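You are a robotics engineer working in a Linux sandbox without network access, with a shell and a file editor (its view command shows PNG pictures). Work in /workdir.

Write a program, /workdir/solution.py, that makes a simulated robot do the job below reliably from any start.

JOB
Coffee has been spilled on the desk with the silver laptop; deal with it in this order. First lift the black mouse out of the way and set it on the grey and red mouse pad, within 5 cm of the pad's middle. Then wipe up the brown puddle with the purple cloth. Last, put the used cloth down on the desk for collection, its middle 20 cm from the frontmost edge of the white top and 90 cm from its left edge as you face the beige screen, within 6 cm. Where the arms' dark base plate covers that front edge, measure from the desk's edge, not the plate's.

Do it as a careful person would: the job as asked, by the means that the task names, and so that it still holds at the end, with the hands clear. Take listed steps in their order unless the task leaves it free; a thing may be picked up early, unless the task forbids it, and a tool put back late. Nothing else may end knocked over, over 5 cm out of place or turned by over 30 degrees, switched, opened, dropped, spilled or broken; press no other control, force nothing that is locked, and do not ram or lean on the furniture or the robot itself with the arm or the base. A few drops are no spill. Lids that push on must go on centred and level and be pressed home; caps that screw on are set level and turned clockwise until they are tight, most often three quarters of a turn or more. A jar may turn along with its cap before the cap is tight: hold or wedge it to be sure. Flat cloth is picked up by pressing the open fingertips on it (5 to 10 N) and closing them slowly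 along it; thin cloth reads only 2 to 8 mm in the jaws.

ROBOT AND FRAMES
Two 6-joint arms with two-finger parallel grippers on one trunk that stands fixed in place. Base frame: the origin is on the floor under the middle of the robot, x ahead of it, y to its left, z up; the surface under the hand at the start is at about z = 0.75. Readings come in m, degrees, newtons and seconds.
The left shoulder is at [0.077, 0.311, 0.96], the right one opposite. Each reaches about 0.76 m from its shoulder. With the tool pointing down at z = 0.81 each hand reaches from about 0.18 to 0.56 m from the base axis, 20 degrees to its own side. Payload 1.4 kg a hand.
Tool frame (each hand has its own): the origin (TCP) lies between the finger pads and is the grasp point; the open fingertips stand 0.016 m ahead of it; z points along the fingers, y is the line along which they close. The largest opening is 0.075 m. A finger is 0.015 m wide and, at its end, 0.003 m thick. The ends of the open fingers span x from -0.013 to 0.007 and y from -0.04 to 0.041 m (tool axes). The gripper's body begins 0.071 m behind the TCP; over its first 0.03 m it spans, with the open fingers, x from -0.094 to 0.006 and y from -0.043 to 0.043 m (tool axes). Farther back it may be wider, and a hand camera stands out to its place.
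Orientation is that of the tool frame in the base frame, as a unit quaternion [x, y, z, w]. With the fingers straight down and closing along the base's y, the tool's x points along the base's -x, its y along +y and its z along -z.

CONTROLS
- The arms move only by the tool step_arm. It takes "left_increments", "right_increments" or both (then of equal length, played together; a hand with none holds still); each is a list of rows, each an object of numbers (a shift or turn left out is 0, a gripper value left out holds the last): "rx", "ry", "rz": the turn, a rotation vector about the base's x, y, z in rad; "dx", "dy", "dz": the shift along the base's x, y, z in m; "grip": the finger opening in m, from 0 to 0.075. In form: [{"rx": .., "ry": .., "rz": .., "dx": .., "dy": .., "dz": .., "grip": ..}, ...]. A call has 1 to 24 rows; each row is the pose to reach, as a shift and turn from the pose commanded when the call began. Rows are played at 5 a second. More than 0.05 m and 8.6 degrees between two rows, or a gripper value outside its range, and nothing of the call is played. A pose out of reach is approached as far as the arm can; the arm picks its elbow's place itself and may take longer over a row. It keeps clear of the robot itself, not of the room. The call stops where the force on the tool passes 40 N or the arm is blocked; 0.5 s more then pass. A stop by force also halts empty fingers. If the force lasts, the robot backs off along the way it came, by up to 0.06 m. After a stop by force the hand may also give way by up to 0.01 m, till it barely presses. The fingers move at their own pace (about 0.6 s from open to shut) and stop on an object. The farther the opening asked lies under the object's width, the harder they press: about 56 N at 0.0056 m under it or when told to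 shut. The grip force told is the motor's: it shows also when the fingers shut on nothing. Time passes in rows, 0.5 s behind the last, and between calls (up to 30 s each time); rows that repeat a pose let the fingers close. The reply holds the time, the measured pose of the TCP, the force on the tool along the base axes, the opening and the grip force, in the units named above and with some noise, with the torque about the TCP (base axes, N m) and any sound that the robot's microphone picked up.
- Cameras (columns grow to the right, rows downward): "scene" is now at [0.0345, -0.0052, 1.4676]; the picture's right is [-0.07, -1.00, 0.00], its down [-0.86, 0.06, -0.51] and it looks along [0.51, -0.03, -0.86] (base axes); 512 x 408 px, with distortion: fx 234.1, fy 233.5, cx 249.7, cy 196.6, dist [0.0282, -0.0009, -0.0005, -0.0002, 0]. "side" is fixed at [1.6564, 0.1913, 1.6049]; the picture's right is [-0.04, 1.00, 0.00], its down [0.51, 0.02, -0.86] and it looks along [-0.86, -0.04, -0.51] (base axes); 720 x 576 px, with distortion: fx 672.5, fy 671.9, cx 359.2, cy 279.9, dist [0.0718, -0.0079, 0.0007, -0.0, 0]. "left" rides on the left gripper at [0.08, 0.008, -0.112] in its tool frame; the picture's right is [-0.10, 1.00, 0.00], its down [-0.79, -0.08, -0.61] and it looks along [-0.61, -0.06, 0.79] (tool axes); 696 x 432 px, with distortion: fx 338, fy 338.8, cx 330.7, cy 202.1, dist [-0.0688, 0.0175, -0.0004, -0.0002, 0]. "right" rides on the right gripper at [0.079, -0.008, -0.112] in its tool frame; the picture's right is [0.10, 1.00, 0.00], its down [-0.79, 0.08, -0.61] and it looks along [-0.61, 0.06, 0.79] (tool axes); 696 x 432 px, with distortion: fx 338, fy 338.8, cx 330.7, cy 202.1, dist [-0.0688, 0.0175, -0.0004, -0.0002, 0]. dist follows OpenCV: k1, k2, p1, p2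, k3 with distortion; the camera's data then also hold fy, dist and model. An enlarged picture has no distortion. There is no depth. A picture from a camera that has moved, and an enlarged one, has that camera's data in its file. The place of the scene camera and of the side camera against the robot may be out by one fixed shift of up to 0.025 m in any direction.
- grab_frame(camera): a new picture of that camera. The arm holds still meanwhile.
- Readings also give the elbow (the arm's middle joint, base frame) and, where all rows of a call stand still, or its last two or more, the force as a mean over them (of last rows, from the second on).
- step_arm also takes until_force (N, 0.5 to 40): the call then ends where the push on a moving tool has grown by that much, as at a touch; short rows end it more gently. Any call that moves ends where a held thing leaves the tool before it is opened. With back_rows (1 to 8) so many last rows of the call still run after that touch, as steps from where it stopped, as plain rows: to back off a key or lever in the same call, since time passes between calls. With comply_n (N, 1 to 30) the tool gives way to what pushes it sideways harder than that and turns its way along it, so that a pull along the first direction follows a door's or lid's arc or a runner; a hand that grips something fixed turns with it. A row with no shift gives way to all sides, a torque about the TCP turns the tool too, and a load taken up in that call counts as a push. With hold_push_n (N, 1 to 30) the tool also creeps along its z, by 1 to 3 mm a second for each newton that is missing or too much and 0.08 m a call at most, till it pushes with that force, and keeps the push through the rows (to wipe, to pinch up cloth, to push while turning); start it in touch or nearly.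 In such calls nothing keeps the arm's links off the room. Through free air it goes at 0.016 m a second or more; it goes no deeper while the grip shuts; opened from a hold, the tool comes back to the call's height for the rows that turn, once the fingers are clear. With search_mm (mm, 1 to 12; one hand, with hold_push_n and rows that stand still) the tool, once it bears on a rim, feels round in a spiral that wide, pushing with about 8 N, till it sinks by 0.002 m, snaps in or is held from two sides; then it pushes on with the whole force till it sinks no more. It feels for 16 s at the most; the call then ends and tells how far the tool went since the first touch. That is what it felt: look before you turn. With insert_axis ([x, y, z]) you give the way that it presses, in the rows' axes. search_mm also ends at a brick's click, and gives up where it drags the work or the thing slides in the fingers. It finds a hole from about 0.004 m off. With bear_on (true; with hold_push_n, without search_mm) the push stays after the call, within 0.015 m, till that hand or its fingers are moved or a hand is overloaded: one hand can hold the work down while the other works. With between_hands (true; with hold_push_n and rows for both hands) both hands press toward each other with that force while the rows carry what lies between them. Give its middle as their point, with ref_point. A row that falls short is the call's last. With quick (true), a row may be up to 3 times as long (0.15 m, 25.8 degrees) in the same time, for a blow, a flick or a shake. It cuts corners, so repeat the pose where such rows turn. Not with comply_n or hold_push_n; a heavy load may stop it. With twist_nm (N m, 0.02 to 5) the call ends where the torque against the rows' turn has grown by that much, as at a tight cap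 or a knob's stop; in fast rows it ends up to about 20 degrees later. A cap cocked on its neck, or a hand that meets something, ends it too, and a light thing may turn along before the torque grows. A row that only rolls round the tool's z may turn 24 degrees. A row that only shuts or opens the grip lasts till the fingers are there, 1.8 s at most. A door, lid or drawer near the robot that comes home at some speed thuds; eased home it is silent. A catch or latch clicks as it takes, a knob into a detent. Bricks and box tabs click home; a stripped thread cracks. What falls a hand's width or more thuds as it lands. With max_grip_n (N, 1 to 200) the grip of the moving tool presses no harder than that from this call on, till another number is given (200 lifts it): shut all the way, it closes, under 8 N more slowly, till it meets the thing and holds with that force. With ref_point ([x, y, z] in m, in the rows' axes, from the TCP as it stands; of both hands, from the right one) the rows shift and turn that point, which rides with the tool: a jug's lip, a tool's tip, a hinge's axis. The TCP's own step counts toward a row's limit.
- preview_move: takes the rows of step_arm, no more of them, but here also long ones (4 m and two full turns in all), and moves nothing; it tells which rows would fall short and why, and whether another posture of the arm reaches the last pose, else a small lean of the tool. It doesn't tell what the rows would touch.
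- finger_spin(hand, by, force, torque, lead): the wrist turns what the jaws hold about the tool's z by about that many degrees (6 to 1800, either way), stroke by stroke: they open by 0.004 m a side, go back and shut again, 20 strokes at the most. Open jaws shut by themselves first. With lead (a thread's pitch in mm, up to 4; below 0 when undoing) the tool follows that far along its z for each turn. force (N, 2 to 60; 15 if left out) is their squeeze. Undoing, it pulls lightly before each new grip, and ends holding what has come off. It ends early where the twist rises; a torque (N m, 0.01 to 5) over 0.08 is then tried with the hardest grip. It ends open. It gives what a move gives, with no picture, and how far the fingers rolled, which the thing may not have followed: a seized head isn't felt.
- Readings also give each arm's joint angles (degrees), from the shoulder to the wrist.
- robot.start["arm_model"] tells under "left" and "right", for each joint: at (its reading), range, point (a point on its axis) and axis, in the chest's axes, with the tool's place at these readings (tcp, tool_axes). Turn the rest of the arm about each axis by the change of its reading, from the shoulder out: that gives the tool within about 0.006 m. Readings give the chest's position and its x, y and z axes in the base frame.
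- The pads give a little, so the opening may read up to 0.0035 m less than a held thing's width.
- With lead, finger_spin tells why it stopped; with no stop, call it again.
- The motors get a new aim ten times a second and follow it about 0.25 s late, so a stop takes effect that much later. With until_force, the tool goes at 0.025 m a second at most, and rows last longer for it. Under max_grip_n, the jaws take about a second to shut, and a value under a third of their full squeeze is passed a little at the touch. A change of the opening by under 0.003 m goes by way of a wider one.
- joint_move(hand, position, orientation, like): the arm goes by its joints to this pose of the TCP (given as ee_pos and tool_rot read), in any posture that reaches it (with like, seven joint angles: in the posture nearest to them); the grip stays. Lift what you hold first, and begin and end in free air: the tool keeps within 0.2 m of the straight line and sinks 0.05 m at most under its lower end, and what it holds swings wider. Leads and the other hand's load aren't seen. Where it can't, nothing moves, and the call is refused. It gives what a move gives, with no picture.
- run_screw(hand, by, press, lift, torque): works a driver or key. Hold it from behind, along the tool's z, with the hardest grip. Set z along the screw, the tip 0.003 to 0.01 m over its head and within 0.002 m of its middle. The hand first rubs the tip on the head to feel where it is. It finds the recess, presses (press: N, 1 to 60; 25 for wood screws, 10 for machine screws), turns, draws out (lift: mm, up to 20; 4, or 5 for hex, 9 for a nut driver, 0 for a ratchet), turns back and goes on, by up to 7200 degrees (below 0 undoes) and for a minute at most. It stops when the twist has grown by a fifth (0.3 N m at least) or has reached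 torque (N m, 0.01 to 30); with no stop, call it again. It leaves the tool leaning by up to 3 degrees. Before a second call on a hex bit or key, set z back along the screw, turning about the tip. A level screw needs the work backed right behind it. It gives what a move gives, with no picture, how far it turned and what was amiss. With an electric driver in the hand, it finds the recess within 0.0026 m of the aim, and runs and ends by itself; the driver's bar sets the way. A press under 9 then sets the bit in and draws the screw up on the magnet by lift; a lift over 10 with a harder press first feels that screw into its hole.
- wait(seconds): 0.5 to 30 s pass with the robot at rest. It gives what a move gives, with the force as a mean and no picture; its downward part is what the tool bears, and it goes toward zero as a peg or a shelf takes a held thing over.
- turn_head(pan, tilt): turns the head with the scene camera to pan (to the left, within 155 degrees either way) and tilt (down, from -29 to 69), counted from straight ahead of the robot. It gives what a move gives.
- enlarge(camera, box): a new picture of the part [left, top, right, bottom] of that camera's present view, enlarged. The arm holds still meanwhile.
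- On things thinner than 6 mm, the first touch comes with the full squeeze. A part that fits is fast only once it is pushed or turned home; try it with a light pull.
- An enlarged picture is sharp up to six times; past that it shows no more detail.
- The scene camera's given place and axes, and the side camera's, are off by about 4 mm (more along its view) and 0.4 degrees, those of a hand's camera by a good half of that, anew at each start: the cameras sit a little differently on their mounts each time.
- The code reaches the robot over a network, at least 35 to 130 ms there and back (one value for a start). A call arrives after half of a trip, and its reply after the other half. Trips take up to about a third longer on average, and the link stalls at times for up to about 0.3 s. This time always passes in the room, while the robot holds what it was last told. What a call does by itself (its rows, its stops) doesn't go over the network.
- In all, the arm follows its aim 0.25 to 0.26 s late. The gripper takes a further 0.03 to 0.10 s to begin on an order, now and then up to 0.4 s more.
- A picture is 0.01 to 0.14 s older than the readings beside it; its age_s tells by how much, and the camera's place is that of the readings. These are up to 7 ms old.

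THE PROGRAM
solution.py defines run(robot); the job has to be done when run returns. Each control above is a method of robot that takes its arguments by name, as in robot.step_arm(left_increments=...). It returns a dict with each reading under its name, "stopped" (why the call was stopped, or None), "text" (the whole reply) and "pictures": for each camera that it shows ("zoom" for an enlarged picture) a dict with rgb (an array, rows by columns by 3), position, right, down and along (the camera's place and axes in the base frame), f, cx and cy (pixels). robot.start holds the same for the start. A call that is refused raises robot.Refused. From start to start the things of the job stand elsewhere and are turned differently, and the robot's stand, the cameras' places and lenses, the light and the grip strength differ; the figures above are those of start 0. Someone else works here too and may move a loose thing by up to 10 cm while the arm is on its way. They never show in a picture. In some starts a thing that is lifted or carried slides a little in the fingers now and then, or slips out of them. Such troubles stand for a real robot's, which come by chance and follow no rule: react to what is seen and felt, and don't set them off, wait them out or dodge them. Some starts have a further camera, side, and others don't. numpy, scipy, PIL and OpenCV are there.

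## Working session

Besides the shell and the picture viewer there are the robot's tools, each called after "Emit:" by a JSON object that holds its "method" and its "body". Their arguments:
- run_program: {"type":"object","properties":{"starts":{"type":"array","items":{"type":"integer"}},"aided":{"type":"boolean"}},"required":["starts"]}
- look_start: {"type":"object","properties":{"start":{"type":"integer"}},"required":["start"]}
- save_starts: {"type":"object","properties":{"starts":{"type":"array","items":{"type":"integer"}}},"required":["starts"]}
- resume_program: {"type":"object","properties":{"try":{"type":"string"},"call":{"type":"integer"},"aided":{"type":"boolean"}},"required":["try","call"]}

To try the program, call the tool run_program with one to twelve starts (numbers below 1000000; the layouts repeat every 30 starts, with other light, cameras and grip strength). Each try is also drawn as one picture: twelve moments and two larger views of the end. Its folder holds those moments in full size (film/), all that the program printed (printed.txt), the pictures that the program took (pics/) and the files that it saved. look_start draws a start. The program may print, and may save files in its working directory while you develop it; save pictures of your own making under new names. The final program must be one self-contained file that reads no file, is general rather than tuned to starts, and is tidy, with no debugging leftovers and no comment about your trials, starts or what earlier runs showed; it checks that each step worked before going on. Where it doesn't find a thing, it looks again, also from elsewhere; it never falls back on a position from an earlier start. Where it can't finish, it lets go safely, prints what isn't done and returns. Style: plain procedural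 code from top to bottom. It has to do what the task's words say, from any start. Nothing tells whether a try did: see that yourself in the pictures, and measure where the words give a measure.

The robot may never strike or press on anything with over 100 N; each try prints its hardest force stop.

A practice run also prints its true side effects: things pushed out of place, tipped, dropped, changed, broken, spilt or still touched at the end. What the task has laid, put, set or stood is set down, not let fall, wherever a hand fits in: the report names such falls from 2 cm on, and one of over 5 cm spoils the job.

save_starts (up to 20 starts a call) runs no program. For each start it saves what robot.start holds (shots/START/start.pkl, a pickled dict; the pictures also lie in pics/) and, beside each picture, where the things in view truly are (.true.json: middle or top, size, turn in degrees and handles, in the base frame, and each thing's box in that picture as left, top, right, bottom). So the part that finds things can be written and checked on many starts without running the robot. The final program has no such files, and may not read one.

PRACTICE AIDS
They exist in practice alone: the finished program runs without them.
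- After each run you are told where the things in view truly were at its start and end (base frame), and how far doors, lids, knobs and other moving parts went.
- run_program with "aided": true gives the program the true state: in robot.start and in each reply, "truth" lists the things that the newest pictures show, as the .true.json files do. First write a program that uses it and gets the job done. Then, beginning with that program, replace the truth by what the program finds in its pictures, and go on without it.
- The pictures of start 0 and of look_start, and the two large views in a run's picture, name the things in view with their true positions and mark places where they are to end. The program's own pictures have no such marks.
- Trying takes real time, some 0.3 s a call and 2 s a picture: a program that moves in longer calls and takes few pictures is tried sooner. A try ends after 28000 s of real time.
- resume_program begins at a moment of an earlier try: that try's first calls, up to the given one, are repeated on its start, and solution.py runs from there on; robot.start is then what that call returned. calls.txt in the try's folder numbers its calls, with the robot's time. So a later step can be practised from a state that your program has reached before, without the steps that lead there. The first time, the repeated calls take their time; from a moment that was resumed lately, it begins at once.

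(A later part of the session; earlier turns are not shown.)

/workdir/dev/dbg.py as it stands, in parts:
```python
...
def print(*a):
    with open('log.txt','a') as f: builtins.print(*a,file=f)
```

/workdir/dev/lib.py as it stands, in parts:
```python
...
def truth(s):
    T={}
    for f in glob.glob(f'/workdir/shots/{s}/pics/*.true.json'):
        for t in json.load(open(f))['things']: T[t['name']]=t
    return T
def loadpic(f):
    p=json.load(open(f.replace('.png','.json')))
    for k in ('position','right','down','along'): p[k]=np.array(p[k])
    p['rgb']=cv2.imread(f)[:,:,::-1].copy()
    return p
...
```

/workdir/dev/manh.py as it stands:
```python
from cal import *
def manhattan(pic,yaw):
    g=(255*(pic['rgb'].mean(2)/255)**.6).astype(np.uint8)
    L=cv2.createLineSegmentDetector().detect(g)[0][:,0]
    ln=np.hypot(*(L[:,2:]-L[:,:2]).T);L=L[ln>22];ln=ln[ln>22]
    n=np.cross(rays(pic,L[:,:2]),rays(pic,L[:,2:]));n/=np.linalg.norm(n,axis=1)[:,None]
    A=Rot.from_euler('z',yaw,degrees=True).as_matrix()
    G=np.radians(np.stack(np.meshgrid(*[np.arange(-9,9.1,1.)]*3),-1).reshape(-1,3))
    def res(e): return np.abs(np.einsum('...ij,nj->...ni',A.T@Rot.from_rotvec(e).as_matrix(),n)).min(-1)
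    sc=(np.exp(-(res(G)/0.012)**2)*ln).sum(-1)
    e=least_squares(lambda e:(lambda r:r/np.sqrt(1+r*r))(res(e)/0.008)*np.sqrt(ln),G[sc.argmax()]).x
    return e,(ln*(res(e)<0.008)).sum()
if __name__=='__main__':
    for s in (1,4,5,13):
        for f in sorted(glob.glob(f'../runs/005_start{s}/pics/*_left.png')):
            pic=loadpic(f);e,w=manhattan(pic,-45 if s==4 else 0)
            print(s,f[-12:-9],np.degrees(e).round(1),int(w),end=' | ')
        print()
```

View /tmp/m.png

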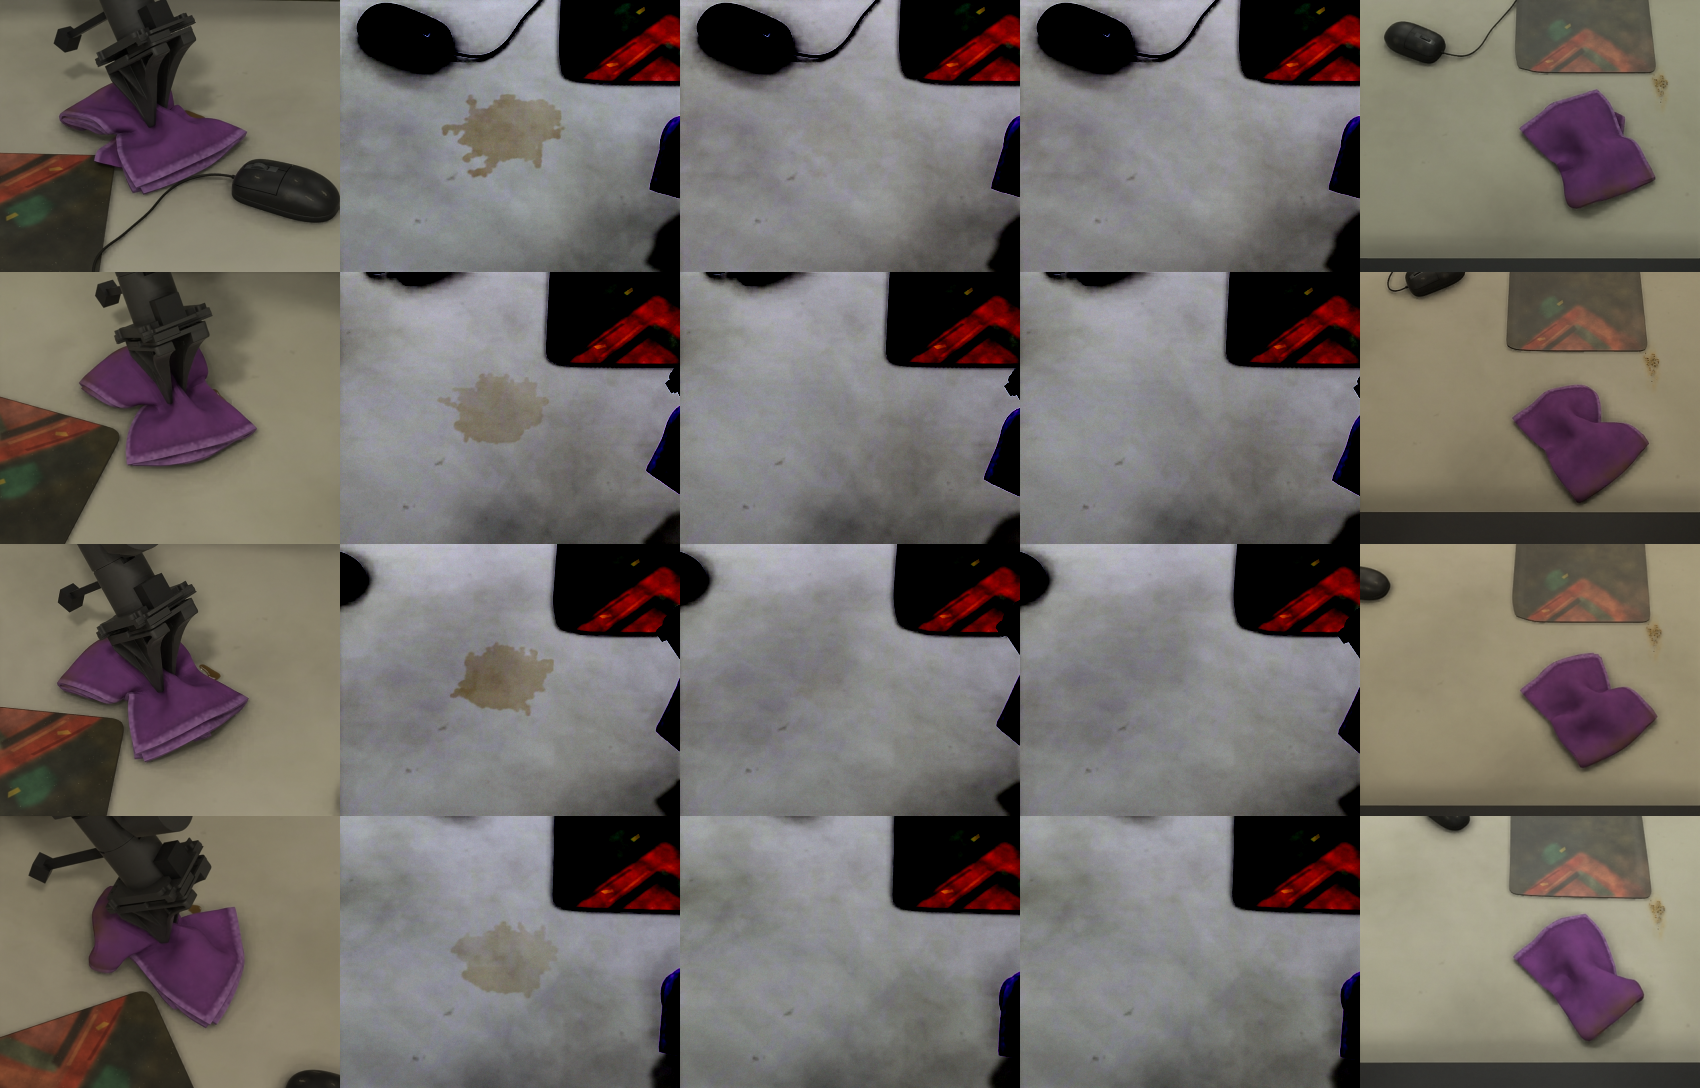

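```bash
cd /workdir/dev; cat > a_head.py <<'E'
"""Set the mouse on its pad, wipe up the coffee, and lay the cloth down for collection."""

import cv2
import numpy as np
from scipy import ndimage
from scipy.optimize import least_squares
from scipy.spatial.transform import Rotation

DESK_Z = 0.75
UP = np.array([0.0, 0.0, 1.0])

# Where the used cloth goes, measured from the desk's edges.
FROM_FRONT = 0.20
FROM_LEFT = 0.90

# The robot. Points of the hand are in the tool frame.
OPEN = 0.075
ARM_BASE = {"left": np.array([0.06, 0.3, 0.0]), "right": np.array([0.06, -0.3, 0.0])}
SHOULDER_Z = 0.96
WRIST = np.array([-0.044, 0.0, -0.166])
HAND_CAMERA = np.array([0.089, 0.0, -0.124])
PLATE_BACK, PLATE_FRONT, PLATE_SIDE, PLATE_Z = -0.0755, 0.1539, 0.4136, 0.8866

# The things. The mouse is given as sections from tail to nose:
# place along it, half width, height of the side wall, height of the dome.
PAD_HALF = np.array([0.131, 0.111])
MOUSE_SECTIONS = 0.001 * np.array([
    [-58.5, 8.7, 8, 11.2], [-55, 17.5, 9, 19.8], [-47, 24.4, 13, 26.8], [-35, 29.4, 15, 32.3],
    [-18, 31.4, 16, 36.0], [0, 31.5, 16, 35.9], [20, 31.5, 15.5, 34.1], [38, 30.4, 15.5, 31.0],
    [50, 25.7, 14, 26.3], [56, 16.6, 12, 20.4], [58.5, 6.3, 10, 15.1]])

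now = {}                  # the robot's newest readings
head_error = np.zeros(6)  # shift (base frame) and turn (own frame) of the head camera


# ---------------------------------------------------------------- geometry

def flat(angle):
    """Level unit vector at this bearing, in degrees."""
    a = np.radians(angle)
    return np.stack([np.cos(a), np.sin(a), 0 * a], -1)


def bearing(v):
    return np.degrees(np.arctan2(v[..., 1], v[..., 0]))


def wrap(angle, period=360):
    return (angle + period / 2) % period - period / 2


def apart(a, b):
    """Distance in the plane of the desk."""
    return np.linalg.norm((a - b)[..., :2], axis=-1)


def at_height(point, height):
    return np.array([point[0], point[1], DESK_Z + height])


def bounded(residuals):
    """Residuals that level off, so that outliers do not pull a fit."""
    return residuals / np.sqrt(1 + residuals**2)


def project(pic, points):
    """Pixels of points in the base frame."""
    d = points - pic["position"]
    depth = np.maximum(d @ pic["along"], 1e-3)
    x, y = d @ pic["right"] / depth, d @ pic["down"] / depth
    r2 = np.minimum(x * x + y * y, 6)
    k1, k2, p1, p2, k3 = pic.get("dist", np.zeros(5))
    gain = 1 + r2 * (k1 + r2 * (k2 + r2 * k3))
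    u = x * gain + 2 * p1 * x * y + p2 * (r2 + 2 * x * x)
    v = y * gain + 2 * p2 * x * y + p1 * (r2 + 2 * y * y)
    return np.stack([pic["f"] * u + pic["cx"], pic.get("fy", pic["f"]) * v + pic["cy"]], -1)


def on_plane(pic, pixels, z):
    """Where the rays through these pixels meet the level plane at z."""
    lens = np.array([[pic["f"], 0, pic["cx"]], [0, pic.get("fy", pic["f"]), pic["cy"]], [0, 0, 1]])
    dist = np.array(pic.get("dist", np.zeros(5)), float)
    xy = cv2.undistortPoints(np.array(pixels, float).reshape(-1, 1, 2), lens, dist)[:, 0]
    rays = xy[:, :1] * pic["right"] + xy[:, 1:] * pic["down"] + pic["along"]
    return pic["position"] + rays * ((z - pic["position"][2]) / rays[:, 2:])


def corrected(pic, error):
    """The picture with its camera shifted and turned by this error."""
    axes = np.stack([pic["right"], pic["down"], pic["along"]], 1)
    right, down, along = (axes @ Rotation.from_rotvec(error[3:]).as_matrix()).T
    return dict(pic, position=pic["position"] + error[:3], right=right, down=down, along=along)


def in_picture(pic, pixels, margin=1):
    size = np.array(pic["rgb"].shape[1::-1])
    return ((pixels >= margin) & (pixels < size - 1 - margin)).all(-1)


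def top_view(pic, middle, half, cell, z=DESK_Z):
    """The picture laid on a level plane: colours, the cells' places, and which cells it shows."""
    x, y = np.meshgrid(np.arange(-half[0], half[0], cell) + middle[0],
                       np.arange(-half[1], half[1], cell) + middle[1], indexing="ij")
    places = np.stack([x, y, np.full_like(x, z)], -1)
    pixels = project(pic, places).clip(-9, 9999).astype(np.float32)
    colours = cv2.remap(pic["rgb"].astype(np.float32), pixels, None, cv2.INTER_LINEAR)
    return cv2.GaussianBlur(colours, (0, 0), 0.8) + 0.5, places, in_picture(pic, pixels)


def disc(radius):
    return cv2.getStructuringElement(cv2.MORPH_ELLIPSE, (2 * radius + 1, 2 * radius + 1))


def grown(mask, radius):
    return cv2.dilate(mask.astype(np.uint8), disc(radius)) > 0


def shrunk(mask, radius):
    return ~grown(~mask, radius)


def opened(mask, radius):
    return grown(shrunk(mask, radius), radius)


def rim(mask):
    return mask & ~shrunk(mask, 1)


def blobs(mask, least, most=np.inf):
    """The connected parts with so many cells, largest first."""
    labels, _ = ndimage.label(mask)
    sizes = np.bincount(labels.ravel())
    return [labels == i for i in np.argsort(-sizes) if i and least <= sizes[i] <= most]


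def long_axis(points):
    return bearing(np.linalg.eigh(np.cov(points[:, :2].T))[1][:, 1])


E
cat > b_see.py <<'E'
# ---------------------------------------------------------------- finding things in pictures

def find_head_error(pic):
    """The head camera's error, from the outline of the robot's own base plate."""
    colours, places, shown = top_view(pic, (0.04, 0), (0.18, 0.49), 0.002, PLATE_Z)
    grey = colours.mean(2)
    blue = colours[..., 2] / grey
    core = (np.abs(places[..., 0] - 0.07) < 0.05) & (np.abs(places[..., 1]) < 0.2)
    alike = (blue > np.median(blue[core]) - 0.11) & (grey < 1.7 * np.median(grey[core]))
    found = blobs(opened(alike & shown, 2), 20000)
    if not found:
        return None
    pixels = project(pic, places[rim(ndimage.binary_fill_holes(found[0])) & shrunk(shown, 4)][::3])

    def off_outline(error):
        x, y, _ = on_plane(corrected(pic, error), pixels, PLATE_Z).T
        return np.max([PLATE_BACK - x, x - PLATE_FRONT, np.abs(y) - PLATE_SIDE], 0)

    def misfit(error, scale):
        return np.r_[0.5 * bounded(off_outline(error) / scale), error[:3] / 0.015, error[3:] / 0.005]

    error = np.zeros(6)
    for scale in (0.02, 0.008, 0.003, 0.0015):
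        error = least_squares(misfit, error, x_scale=0.01, args=(scale,)).x
    fits = np.mean(np.abs(off_outline(error)) < 0.002) > 0.45
    return error if fits and np.linalg.norm(error[:3]) < 0.045 else None


def find_collection_spot(pic, hidden):
    """The cloth's last place, from the desk's frontmost edge and the corner at its left end.

    hidden marks the pixels that the robot itself covers.
    """
    cell = 0.003
    colours, places, shown = top_view(pic, (0.5, 0.4), (0.8, 0.9), cell)
    covered = top_view(dict(pic, rgb=255.0 * hidden), (0.5, 0.4), (0.8, 0.9), cell)[0] > 100
    clear = shrunk(shown & ~covered, 2)
    grey = colours.mean(2)
    ahead = clear & (apart(places, np.array([0.45, 0.05, 0])) < 0.25)
    if ahead.sum() < 500:
        return None
    white = np.percentile(grey[ahead], 70)
    top = opened(grey > 0.55 * white, 2)
    floor = opened((grey < 0.42 * white) & clear, 4)
    edge = rim(top) & grown(floor, 4) & clear
    smooth = cv2.GaussianBlur(grey, (0, 0), 2)
    points, normals = places[edge], bearing(np.stack(np.gradient(smooth), -1)[edge])

    # The front edge is the longest straight one that has the robot on its floor side.
    lines = []
    for angle in np.arange(-80, 80, 0.5):
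        facing = points[np.abs(wrap(normals - angle)) < 15]
        counts, bins = np.histogram(facing @ flat(angle), np.arange(0, 0.36, cell))
        middle = bins[np.convolve(counts, [1, 1, 1], "same").argmax()] + cell / 2
        lines.append(facing[np.abs(facing @ flat(angle) - middle) < 1.5 * cell])
    line = max(lines, key=len)
    if len(line) * cell < 0.12:
        return None
    angle = wrap(long_axis(line) + 90, 180)
    inward, leftward = flat(angle), flat(angle + 90)
    front = np.mean(line @ inward) - cell / 2

    # The left edge starts at right angles where the front edge ends.
    depth = places @ inward - front
    past_end = places @ leftward - np.percentile(line @ leftward, 98)
    falling = np.abs(wrap(bearing(np.stack(np.gradient(smooth), -1)) - angle + 90)) < 25
    side = places[rim(top) & clear & falling & (np.abs(depth - 0.05) < 0.035) & (np.abs(past_end) < 0.05)]
    if len(side) * cell < 0.03:
        return None
    left = np.median(side @ leftward) + cell / 2
    return at_height((front + FROM_FRONT) * inward + (left - FROM_LEFT) * leftward, 0)


def desk_view(pic, middle=(0.55, 0.0), half=(0.42, 0.66)):
    """A top view in 2 mm cells, with each colour as a share of the bare desk's."""
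    colours, places, shown = top_view(pic, middle, half, 0.002)
    x, y = (places[..., 0] - middle[0]) / half[0], (places[..., 1] - middle[1]) / half[1]
    terms = np.stack([np.ones_like(x), x, y, x * x, x * y, y * y], -1)
    some_terms, some = terms[shown][::17], colours[shown][::17]
    white = np.percentile(colours[shown & (x * x + y * y < 0.6)], 70, axis=0)
    for tolerance in (0.25, 0.15, 0.08):
        bare = (np.abs(some / white - 1) < tolerance).all(1)
        weights = np.linalg.lstsq(some_terms[bare], some[bare], rcond=None)[0]
        white = np.maximum(some_terms @ weights, 1)
    shares = colours / np.maximum(terms @ weights, 1)
    shares[~shrunk(shown, 2)] = 1
    return shares, places


def purple(shares):
    red, green, blue = np.moveaxis(shares, -1, 0)
    return (blue > 1.5 * green) & (red > 1.25 * green) & (blue > 0.2)


def brown(shares):
    red, green, blue = np.moveaxis(shares, -1, 0)
    return (red > 1.35 * green) & (green > 1.35 * blue) & (green < 0.6) & (red > 0.25)


def find_cloth(pic):
    """The cloth's middle and the bearing of its long side."""
    shares, places = desk_view(pic)
    found = blobs(opened(shrunk(grown(purple(shares), 2), 2), 3), 1200)
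    if not found:
        return None
    points = on_plane(pic, project(pic, places[found[0]]), DESK_Z + 0.012)
    return dict(middle=at_height(points.mean(0), 0), axis=long_axis(points))


def find_puddle(pic):
    """The places covered by coffee: a brown patch with mostly bare desk around it."""
    shares, places = desk_view(pic)
    for patch in blobs(ndimage.binary_fill_holes(shrunk(grown(opened(brown(shares), 1), 5), 5)), 250, 9000):
        around = shares[grown(patch, 8) & ~grown(patch, 4)]
        coffee = np.median(shares[patch & brown(shares)], axis=0)
        if np.mean((np.abs(around - 1) < 0.2).all(1)) > 0.5 and coffee[0] < 0.85:
            return places[patch]
    return None


def find_pad(pic):
    """The pad's middle and the bearing of its long side: a grey rectangle with red on it."""
    shares, places = desk_view(pic)
    red, green, blue = np.moveaxis(shares, -1, 0)
    reddish = (red > 1.4 * green) & (np.abs(np.log(green / blue)) < 0.25) & (red > 0.4)
    bare = green > 0.78
    grey = opened(~bare & ~grown(opened(purple(shares), 2), 4), 10)
    found = [part for part in blobs(grey, 7000, 30000) if reddish[part].sum() > 300]
    if not found:
        return None
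    pad = max(found, key=lambda part: reddish[part].sum())
    points = places[rim(pad) & grown(bare, 2)]
    middle = places[pad].mean(0)

    def off_outline(guess):
        d = points - at_height(guess, 0)
        return np.max(np.abs([d @ flat(guess[2]), d @ flat(guess[2] + 90)]).T - PAD_HALF, 1)

    fits = []
    for angle in range(0, 180, 30):
        guess = np.r_[middle[:2], angle]
        for scale in (0.02, 0.003):
            fit = least_squares(lambda g: bounded(off_outline(g) / scale), guess, x_scale=[0.01, 0.01, 5])
            guess = fit.x
        fits.append(fit)
    best = min(fits, key=lambda fit: fit.cost).x
    if np.sum(np.abs(off_outline(best)) < 0.005) < 200:
        return None
    return dict(middle=at_height(best, 0), axis=best[2])


def mouse_points(middle, axis):
    """Points of the mouse's shell, with its nose at the bearing axis."""
    arc = np.radians(np.arange(0, 181, 15))
    points = []
    for x, half, wall, dome in MOUSE_SECTIONS:
        points += [[x, half * np.cos(a), wall + (dome - wall) * np.sin(a)] for a in arc]
        points += [[0.95 * x, side * 0.95 * half, 0.001] for side in (-1, 1)]
    return middle + np.array(points) @ np.stack([flat(axis), flat(axis + 90), UP])


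def outline(pic, points):
    """Evenly spread points on the outline of a convex thing, and its outward normals in the picture."""
    pixels = project(pic, points)
    order = cv2.convexHull(pixels.astype(np.float32), returnPoints=False)[:, 0]
    order = np.r_[order, order[0]]
    way = np.r_[0, np.cumsum(np.linalg.norm(np.diff(pixels[order], axis=0), axis=1))]
    steps = np.linspace(0, way[-1], 72, endpoint=False)
    weights = np.stack([np.interp(steps, way, order == i) for i in range(len(points))], 1)
    ring = weights @ pixels
    normals = (np.roll(ring, -1, 0) - np.roll(ring, 1, 0))[:, ::-1] * [1, -1]
    return weights, normals / np.linalg.norm(normals, axis=1, keepdims=True)


def fit_dark_shape(pic, shape, guess, spread, search):
    """Fit the outline of the points shape(values) to dark-to-light edges.

    spread is how far the values may be from the guess; search is how far the outline may be
    from its guessed place, as a share of its size. Gives the values and the share of the
    outline that lies on an edge.
    """
    grey = np.sqrt(cv2.GaussianBlur(pic["rgb"].astype(np.float32).mean(2), (0, 0), 1.0))

    def sample(pixels):
        return ndimage.map_coordinates(grey, [pixels[..., 1], pixels[..., 0]], order=1, mode="nearest")

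    values = np.array(guess, float)
    weights, normals = outline(pic, shape(values))
    ring = project(pic, weights @ shape(values))
    size = np.sqrt(cv2.contourArea(ring.astype(np.float32)))
    steps = np.arange(-search, search + 0.01, 0.025) * size
    shifts = np.stack(np.meshgrid(steps, steps), -1).reshape(-1, 1, 2)
    inner, outer = (sample(ring + shifts + side * 0.05 * size * normals) for side in (-1, 1))
    shift = shifts[np.clip(outer / (inner + 1) - 1, -0.3, 0.6).mean(1).argmax()]

    for span in (0.14, 0.09, 0.05, 0.035):
        weights, normals = outline(pic, shape(values))
        ring = project(pic, weights @ shape(values)) + shift
        steps = np.arange(-span * size - 1, span * size + 1, 0.5)
        probes = ring[:, None] + steps[:, None] * normals[:, None]
        rise = sample(probes + normals[:, None]) - sample(probes - normals[:, None])
        edges = probes[np.arange(len(ring)), rise.argmax(1)]
        sharp = (rise.max(1) > 0.35) & in_picture(pic, edges, 3)

        def off_edges(v):
            return ((project(pic, weights @ shape(v)) - edges) * normals).sum(1)[sharp] / size

        def misfit(v):
            return np.r_[bounded(off_edges(v) / (0.3 * span)), (v - guess) / spread]

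        values, shift = least_squares(misfit, values, x_scale=spread, max_nfev=12).x, 0
    return values, np.sum(np.abs(off_edges(values)) < 0.012 + 0.4 / size) / len(ring)


def find_mouse_roughly(pic):
    """Middles and long axes of the dark patches that have a mouse's size, likeliest first."""
    shares, places = desk_view(pic)
    found = []
    for level in (0.2, 0.27, 0.34, 0.42, 0.5):
        for patch in blobs(opened(ndimage.binary_fill_holes(opened(shares.max(2) < level, 2)), 8), 1000, 3300):
            points = on_plane(pic, project(pic, places[patch]), DESK_Z + 0.015)
            width, length = 4 * np.sqrt(np.linalg.eigvalsh(np.cov(points[:, :2].T)))
            odd = abs(width - 0.072) + abs(length - 0.121)
            if odd < 0.04:
                found.append((odd, at_height(points.mean(0), 0), long_axis(points)))
    distinct = []
    for _, middle, axis in sorted(found, key=lambda item: item[0]):
        if all(apart(middle, other["middle"]) > 0.04 for other in distinct):
            distinct.append(dict(middle=middle, axis=axis))
    return distinct


def find_mouse(pic, rough):
    """The middle of the mouse's foot and the bearing of its nose, from its outline."""
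    shell = mouse_points(np.zeros(3), 0)

    def shape(v):
        return at_height(v, 0) + shell @ np.stack([flat(v[2]), flat(v[2] + 90), UP])

    fits = [fit_dark_shape(pic, shape, np.r_[rough["middle"][:2], rough["axis"] + flip],
                           np.array([0.02, 0.02, 30]), 0.1) for flip in (0, 180)]
    values, share = max(fits, key=lambda fit: fit[1])
    return dict(middle=at_height(values, 0), axis=wrap(values[2]), share=share) if share > 0.5 else None


def find_hand_error(pic, tcp, mouse):
    """How the hand truly stands to the mouse, against its readings: a shift, and a turn about the TCP."""
    shell = mouse_points(mouse["middle"], mouse["axis"])

    def shape(v):
        return tcp + (shell - tcp - v[:3]) @ Rotation.from_rotvec(v[3:]).as_matrix()

    spread = np.array([0.008, 0.008, 0.005, 0.04, 0.04, 0.04])
    values, share = fit_dark_shape(pic, shape, np.zeros(6), spread, 0.4)
    return values, share


E
cat > t2.py <<'E'
exec(open('a_head.py').read()+open('b_see.py').read())
from lib import load,truth,loadpic
import glob,time
from manh import manhattan
np.set_printoptions(precision=1,suppress=True,linewidth=200)
ims=[]
def draw(pic,pts):
    uv=project(pic,pts);m=uv.mean(0);h=np.ptp(uv,axis=0).max()*0.65;k=130/h
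    im=cv2.warpAffine((255*(pic['rgb'][:,:,::-1]/255.)**.6).astype(np.uint8),np.array([[k,0,130-k*m[0]],[0,k,130-k*m[1]]]),(260,260),flags=cv2.INTER_CUBIC)
    cv2.polylines(im,[cv2.convexHull(((uv-m)*k+130).round().astype(np.int32))],True,(0,255,0),1);ims.append(im)
for s in (1,4,5,13):
    P=f'../runs/005_start{s}/pics/';T=truth(s)
    sc=[loadpic(f) for f in sorted(glob.glob(P+'*scene.png'))];zs=[loadpic(f) for f in sorted(glob.glob(P+'*zoom.png'))];hs=[loadpic(f) for f in sorted(glob.glob(P+'*left.png'))]
    t=time.time();e=find_head_error(sc[1]);w=corrected(zs[0],e)
    pad,cl,pu,ro=find_pad(w),find_cloth(w),find_puddle(w),find_mouse_roughly(w)
    m=find_mouse(corrected(zs[1],e),ro[0]);draw(corrected(zs[1],e),mouse_points(m['middle'],m['axis']))
    er=lambda a,n:(a['middle']-T[n]['centre'])[:2]*1000
    print(s,e*1000,'pad',er(pad,'mouse pad'),'cloth',er(cl,'purple cloth'),round(cl['axis']),'pud',pu.mean(0)[:2]*1000,len(pu),'rough',len(ro),er(ro[0],'mouse'),'fine',er(m,'mouse'),round(wrap(m['axis']-T['mouse']['yaw']-90),1),round(m['share'],2),round(time.time()-t,1))
    z=corrected(zs[-1],e);ro=find_mouse_roughly(z);m2=ro and find_mouse(z,ro[0]);print('   end',m2 and (m2['middle']*1000,m2['axis']-90,m2['share']))
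    for pic in hs[1:4]:
        A=np.stack([pic['right'],pic['down'],pic['along']],1)@np.array([[-.1,.995,0],[-.787,-.079,-.612],[-.609,-.061,.791]])
        tcp=pic['position']-A@[.08,.008,-.112];t=time.time()
        v,sh=find_hand_error(pic,tcp,m)
        draw(pic,tcp+(mouse_points(m['middle'],m['axis'])-tcp-v[:3])@Rotation.from_rotvec(v[3:]).as_matrix())
        print('   hand',v[:3]*1000,np.degrees(v[3:]),round(sh,2),round(time.time()-t,1),'manh',np.degrees(manhattan(pic,-45*(s==4))[0]))
cv2.imwrite('/tmp/m.png',np.vstack([np.hstack(ims[i:i+8]) for i in (0,8)]))
E
python3 t2.py
```

```text
1 [-12.2 -10.   -9.7   0.8  -4.1  -0.1] pad [ 5.1 -3. ] cloth [ 2.1 -1.9] 177 pud [474.7  79. ] 1061 rough 2 [-8.3  0.9] fine [ 3.5 -0.3] 0.3 0.79 0.6
   end (array([631.6, -94.7, 750. ]), np.float64(-133.77719098324752), np.float64(0.75))
   hand [-2.5 -1.8  1.9] [3.6 2.  2.5] 0.82 0.1 manh [0.9 3.1 1.5]
   hand [-0.  -0.3 -3.6] [2.7 2.2 1.6] 0.83 0.1 manh [1.  2.9 1.5]
   hand [ 1.5 -1.8 -4.2] [ 0.9  1.9 -0.1] 0.61 0.1 manh [ -0.1   4.5 -10.4]
4 [-0.2 14.  -4.8 -0.1  4.4 -4.4] pad [ 6.4 -2.4] cloth [ 5.4 -4.4] 133 pud [602.1 155. ] 871 rough 2 [0.1 2.9] fine [ 5.  -0.8] 0.1 0.65 0.6
   end (array([ 628. , -111.8,  750. ]), np.float64(29.9439600207553), np.float64(0.6388888888888888))
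   hand [ 6.3 -3.   7.2] [ 4.1 -0.1 -0.1] 0.67 0.1 manh [ 2.9 -1.4 -0.2]
   hand [ 6.  -3.7  5.2] [3.7 0.4 0. ] 0.67 0.1 manh [ 3.  -1.4 -0.4]
   hand [ 4.7 -7.4  0. ] [ 0.8 -1.8 -1. ] 0.6 0.1 manh [ 2.9 -1.5 -0.2]
5 [  9.3   2.2 -12.4   1.5  -0.6   0.5] pad [ 3.5 -1. ] cloth [ 3.4 -0.9] 176 pud [422.7  80.4] 1076 rough 1 [-2.6  0.8] fine [2.4 0.7] -0.0 0.79 0.6
   end []
   hand [ 5.8  1.1 -0.4] [-2.6  0.7  1.6] 0.64 0.1 manh [-3.8 -0.5  1.4]
   hand [2.5 2.  0.6] [-5.  -0.3  2.2] 0.79 0.1 manh [-3.8 -0.7  0.9]
   hand [1.9 2.4 0.4] [-4.7 -0.2  1.8] 0.69 0.1 manh [-3.8 -0.7  1.2]
13 [ -0.5   7.5 -17.9   1.1  -4.1  -5.3] pad [ 2.2 -1. ] cloth [ 0.7 -1.2] 177 pud [422.4 177.9] 1103 rough 1 [-1.9 -2.5] fine [ 0.1 -1.7] 0.4 0.83 0.5
   end (array([603.4,  -8.1, 750. ]), np.float64(81.3272907671311), np.float64(0.7777777777777778))
   hand [-2.6 -0.7  4.5] [-0.3  1.8  1.6] 0.64 0.1 manh [-1.4  0.8  2.1]
   hand [0.2 0.8 3.1] [-0.8  3.2  1.2] 0.83 0.0 manh [-1.3  0.8  2.4]
   hand [-0.8 -0.7  1. ] [-0.1  2.7  0.7] 0.76 0.1 manh [-1.2  0.6  3.2]
```

View /tmp/m.png

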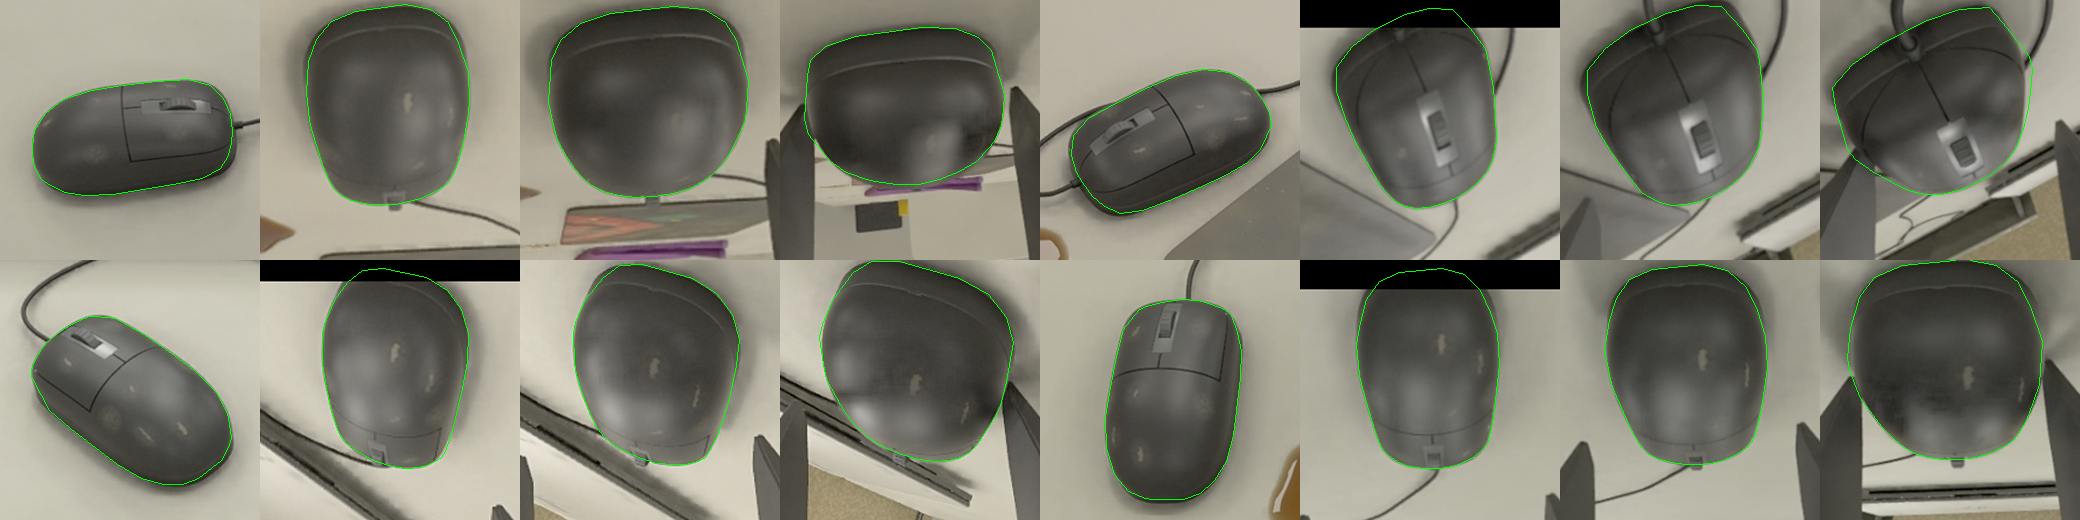

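```bash
cd /workdir && ls -la . dev runs | head -100 && cat dev/a_head.py
```

```text
.:
total 40
drwxr-xr-x  7 agent agent 4096 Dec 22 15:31 .
drwxr-xr-x 22 root  root  4096 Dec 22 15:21 ..
drwxr-xr-x  2 agent agent 4096 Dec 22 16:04 dev
drwxr-xr-x  2 agent agent 4096 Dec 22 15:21 pics
drwxr-xr-x 13 agent agent 4096 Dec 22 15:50 runs
drwxr-xr-x 22 agent agent 4096 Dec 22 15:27 shots
-rw-r--r--  1 agent agent 9061 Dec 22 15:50 solution.py
drwxr-xr-x  3 agent agent 4096 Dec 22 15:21 start0

dev:
total 108
drwxr-xr-x 2 agent agent  4096 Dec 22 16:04 .
drwxr-xr-x 7 agent agent  4096 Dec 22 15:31 ..
-rw-r--r-- 1 agent agent  5007 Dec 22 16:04 a_head.py
-rw-r--r-- 1 agent agent 11894 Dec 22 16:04 b_see.py
-rw-r--r-- 1 agent agent  3631 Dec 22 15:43 cal.py
-rw-r--r-- 1 agent agent  1088 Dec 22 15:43 camerr.npy
-rw-r--r-- 1 agent agent  1269 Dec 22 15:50 dbg.py
-rw-r--r-- 1 agent agent  1575 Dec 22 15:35 e1.py
-rw-r--r-- 1 agent agent  1837 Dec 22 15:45 e2.py
-rw-r--r-- 1 agent agent  2758 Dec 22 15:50 e3.py
-rw-r--r-- 1 agent agent   716 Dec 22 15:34 kin.py
-rw-r--r-- 1 agent agent  1269 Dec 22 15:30 lib.py
-rw-r--r-- 1 agent agent  1016 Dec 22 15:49 manh.py
-rw-r--r-- 1 agent agent   592 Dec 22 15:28 mont.py
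-rw-r--r-- 1 agent agent  5034 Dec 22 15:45 motion.py
-rw-r--r-- 1 agent agent   744 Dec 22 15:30 o1.py
-rw-r--r-- 1 agent agent   743 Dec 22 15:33 o2.py
-rw-r--r-- 1 agent agent   816 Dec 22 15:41 o3.py
-rw-r--r-- 1 agent agent  2306 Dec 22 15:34 reach.py
-rw-r--r-- 1 agent agent  3517 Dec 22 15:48 shape.py
-rw-r--r-- 1 agent agent   603 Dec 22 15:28 sum.py
-rw-r--r-- 1 agent agent   364 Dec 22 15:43 t1.py
-rw-r--r-- 1 agent agent  2112 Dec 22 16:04 t2.py

runs:
total 52
drwxr-xr-x 13 agent agent 4096 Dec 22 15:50 .
drwxr-xr-x  7 agent agent 4096 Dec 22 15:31 ..
drwxr-xr-x  3 agent agent 4096 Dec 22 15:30 002_start4
drwxr-xr-x  4 agent agent 4096 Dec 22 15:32 003_start0
drwxr-xr-x  4 agent agent 4096 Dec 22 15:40 004_start0
drwxr-xr-x  4 agent agent 4096 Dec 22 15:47 005_start1
drwxr-xr-x  4 agent agent 4096 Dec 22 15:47 005_start13
drwxr-xr-x  4 agent agent 4096 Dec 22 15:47 005_start4
drwxr-xr-x  4 agent agent 4096 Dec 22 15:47 005_start5
drwxr-xr-x  4 agent agent 4096 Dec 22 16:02 006_start0
drwxr-xr-x  4 agent agent 4096 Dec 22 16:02 006_start2
drwxr-xr-x  4 agent agent 4096 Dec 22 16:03 006_start5
drwxr-xr-x  4 agent agent 4096 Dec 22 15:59 006_start6
"""Set the mouse on its pad, wipe up the coffee, and lay the cloth down for collection."""

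import cv2
import numpy as np
from scipy import ndimage
from scipy.optimize import least_squares
from scipy.spatial.transform import Rotation

DESK_Z = 0.75
UP = np.array([0.0, 0.0, 1.0])

# Where the used cloth goes, measured from the desk's edges.
FROM_FRONT = 0.20
FROM_LEFT = 0.90

# The robot. Points of the hand are in the tool frame.
OPEN = 0.075
ARM_BASE = {"left": np.array([0.06, 0.3, 0.0]), "right": np.array([0.06, -0.3, 0.0])}
SHOULDER_Z = 0.96
WRIST = np.array([-0.044, 0.0, -0.166])
HAND_CAMERA = np.array([0.089, 0.0, -0.124])
PLATE_BACK, PLATE_FRONT, PLATE_SIDE, PLATE_Z = -0.0755, 0.1539, 0.4136, 0.8866

# The things. The mouse is given as sections from tail to nose:
# place along it, half width, height of the side wall, height of the dome.
PAD_HALF = np.array([0.131, 0.111])
MOUSE_SECTIONS = 0.001 * np.array([
    [-58.5, 8.7, 8, 11.2], [-55, 17.5, 9, 19.8], [-47, 24.4, 13, 26.8], [-35, 29.4, 15, 32.3],
    [-18, 31.4, 16, 36.0], [0, 31.5, 16, 35.9], [20, 31.5, 15.5, 34.1], [38, 30.4, 15.5, 31.0],
    [50, 25.7, 14, 26.3], [56, 16.6, 12, 20.4], [58.5, 6.3, 10, 15.1]])

now = {}                  # the robot's newest readings
head_error = np.zeros(6)  # shift (base frame) and turn (own frame) of the head camera


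# ---------------------------------------------------------------- geometry

def flat(angle):
    """Level unit vector at this bearing, in degrees."""
    a = np.radians(angle)
    return np.stack([np.cos(a), np.sin(a), 0 * a], -1)


def bearing(v):
    return np.degrees(np.arctan2(v[..., 1], v[..., 0]))


def wrap(angle, period=360):
    return (angle + period / 2) % period - period / 2


def apart(a, b):
    """Distance in the plane of the desk."""
    return np.linalg.norm((a - b)[..., :2], axis=-1)


def at_height(point, height):
    return np.array([point[0], point[1], DESK_Z + height])


def bounded(residuals):
    """Residuals that level off, so that outliers do not pull a fit."""
    return residuals / np.sqrt(1 + residuals**2)


def project(pic, points):
    """Pixels of points in the base frame."""
    d = points - pic["position"]
    depth = np.maximum(d @ pic["along"], 1e-3)
    x, y = d @ pic["right"] / depth, d @ pic["down"] / depth
    r2 = np.minimum(x * x + y * y, 6)
    k1, k2, p1, p2, k3 = pic.get("dist", np.zeros(5))
    gain = 1 + r2 * (k1 + r2 * (k2 + r2 * k3))
    u = x * gain + 2 * p1 * x * y + p2 * (r2 + 2 * x * x)
    v = y * gain + 2 * p2 * x * y + p1 * (r2 + 2 * y * y)
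    return np.stack([pic["f"] * u + pic["cx"], pic.get("fy", pic["f"]) * v + pic["cy"]], -1)


def on_plane(pic, pixels, z):
    """Where the rays through these pixels meet the level plane at z."""
    lens = np.array([[pic["f"], 0, pic["cx"]], [0, pic.get("fy", pic["f"]), pic["cy"]], [0, 0, 1]])
    dist = np.array(pic.get("dist", np.zeros(5)), float)
    xy = cv2.undistortPoints(np.array(pixels, float).reshape(-1, 1, 2), lens, dist)[:, 0]
    rays = xy[:, :1] * pic["right"] + xy[:, 1:] * pic["down"] + pic["along"]
    return pic["position"] + rays * ((z - pic["position"][2]) / rays[:, 2:])


def corrected(pic, error):
    """The picture with its camera shifted and turned by this error."""
    axes = np.stack([pic["right"], pic["down"], pic["along"]], 1)
    right, down, along = (axes @ Rotation.from_rotvec(error[3:]).as_matrix()).T
    return dict(pic, position=pic["position"] + error[:3], right=right, down=down, along=along)


def in_picture(pic, pixels, margin=1):
    size = np.array(pic["rgb"].shape[1::-1])
    return ((pixels >= margin) & (pixels < size - 1 - margin)).all(-1)


def top_view(pic, middle, half, cell, z=DESK_Z):
    """The picture laid on a level plane: colours, the cells' places, and which cells it shows."""
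    x, y = np.meshgrid(np.arange(-half[0], half[0], cell) + middle[0],
                       np.arange(-half[1], half[1], cell) + middle[1], indexing="ij")
    places = np.stack([x, y, np.full_like(x, z)], -1)
    pixels = project(pic, places).clip(-9, 9999).astype(np.float32)
    colours = cv2.remap(pic["rgb"].astype(np.float32), pixels, None, cv2.INTER_LINEAR)
    return cv2.GaussianBlur(colours, (0, 0), 0.8) + 0.5, places, in_picture(pic, pixels)


def disc(radius):
    return cv2.getStructuringElement(cv2.MORPH_ELLIPSE, (2 * radius + 1, 2 * radius + 1))


def grown(mask, radius):
    return cv2.dilate(mask.astype(np.uint8), disc(radius)) > 0


def shrunk(mask, radius):
    return ~grown(~mask, radius)


def opened(mask, radius):
    return grown(shrunk(mask, radius), radius)


def rim(mask):
    return mask & ~shrunk(mask, 1)


def blobs(mask, least, most=np.inf):
    """The connected parts with so many cells, largest first."""
    labels, _ = ndimage.label(mask)
    sizes = np.bincount(labels.ravel())
    return [labels == i for i in np.argsort(-sizes) if i and least <= sizes[i] <= most]


def long_axis(points):
    return bearing(np.linalg.eigh(np.cov(points[:, :2].T))[1][:, 1])
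```

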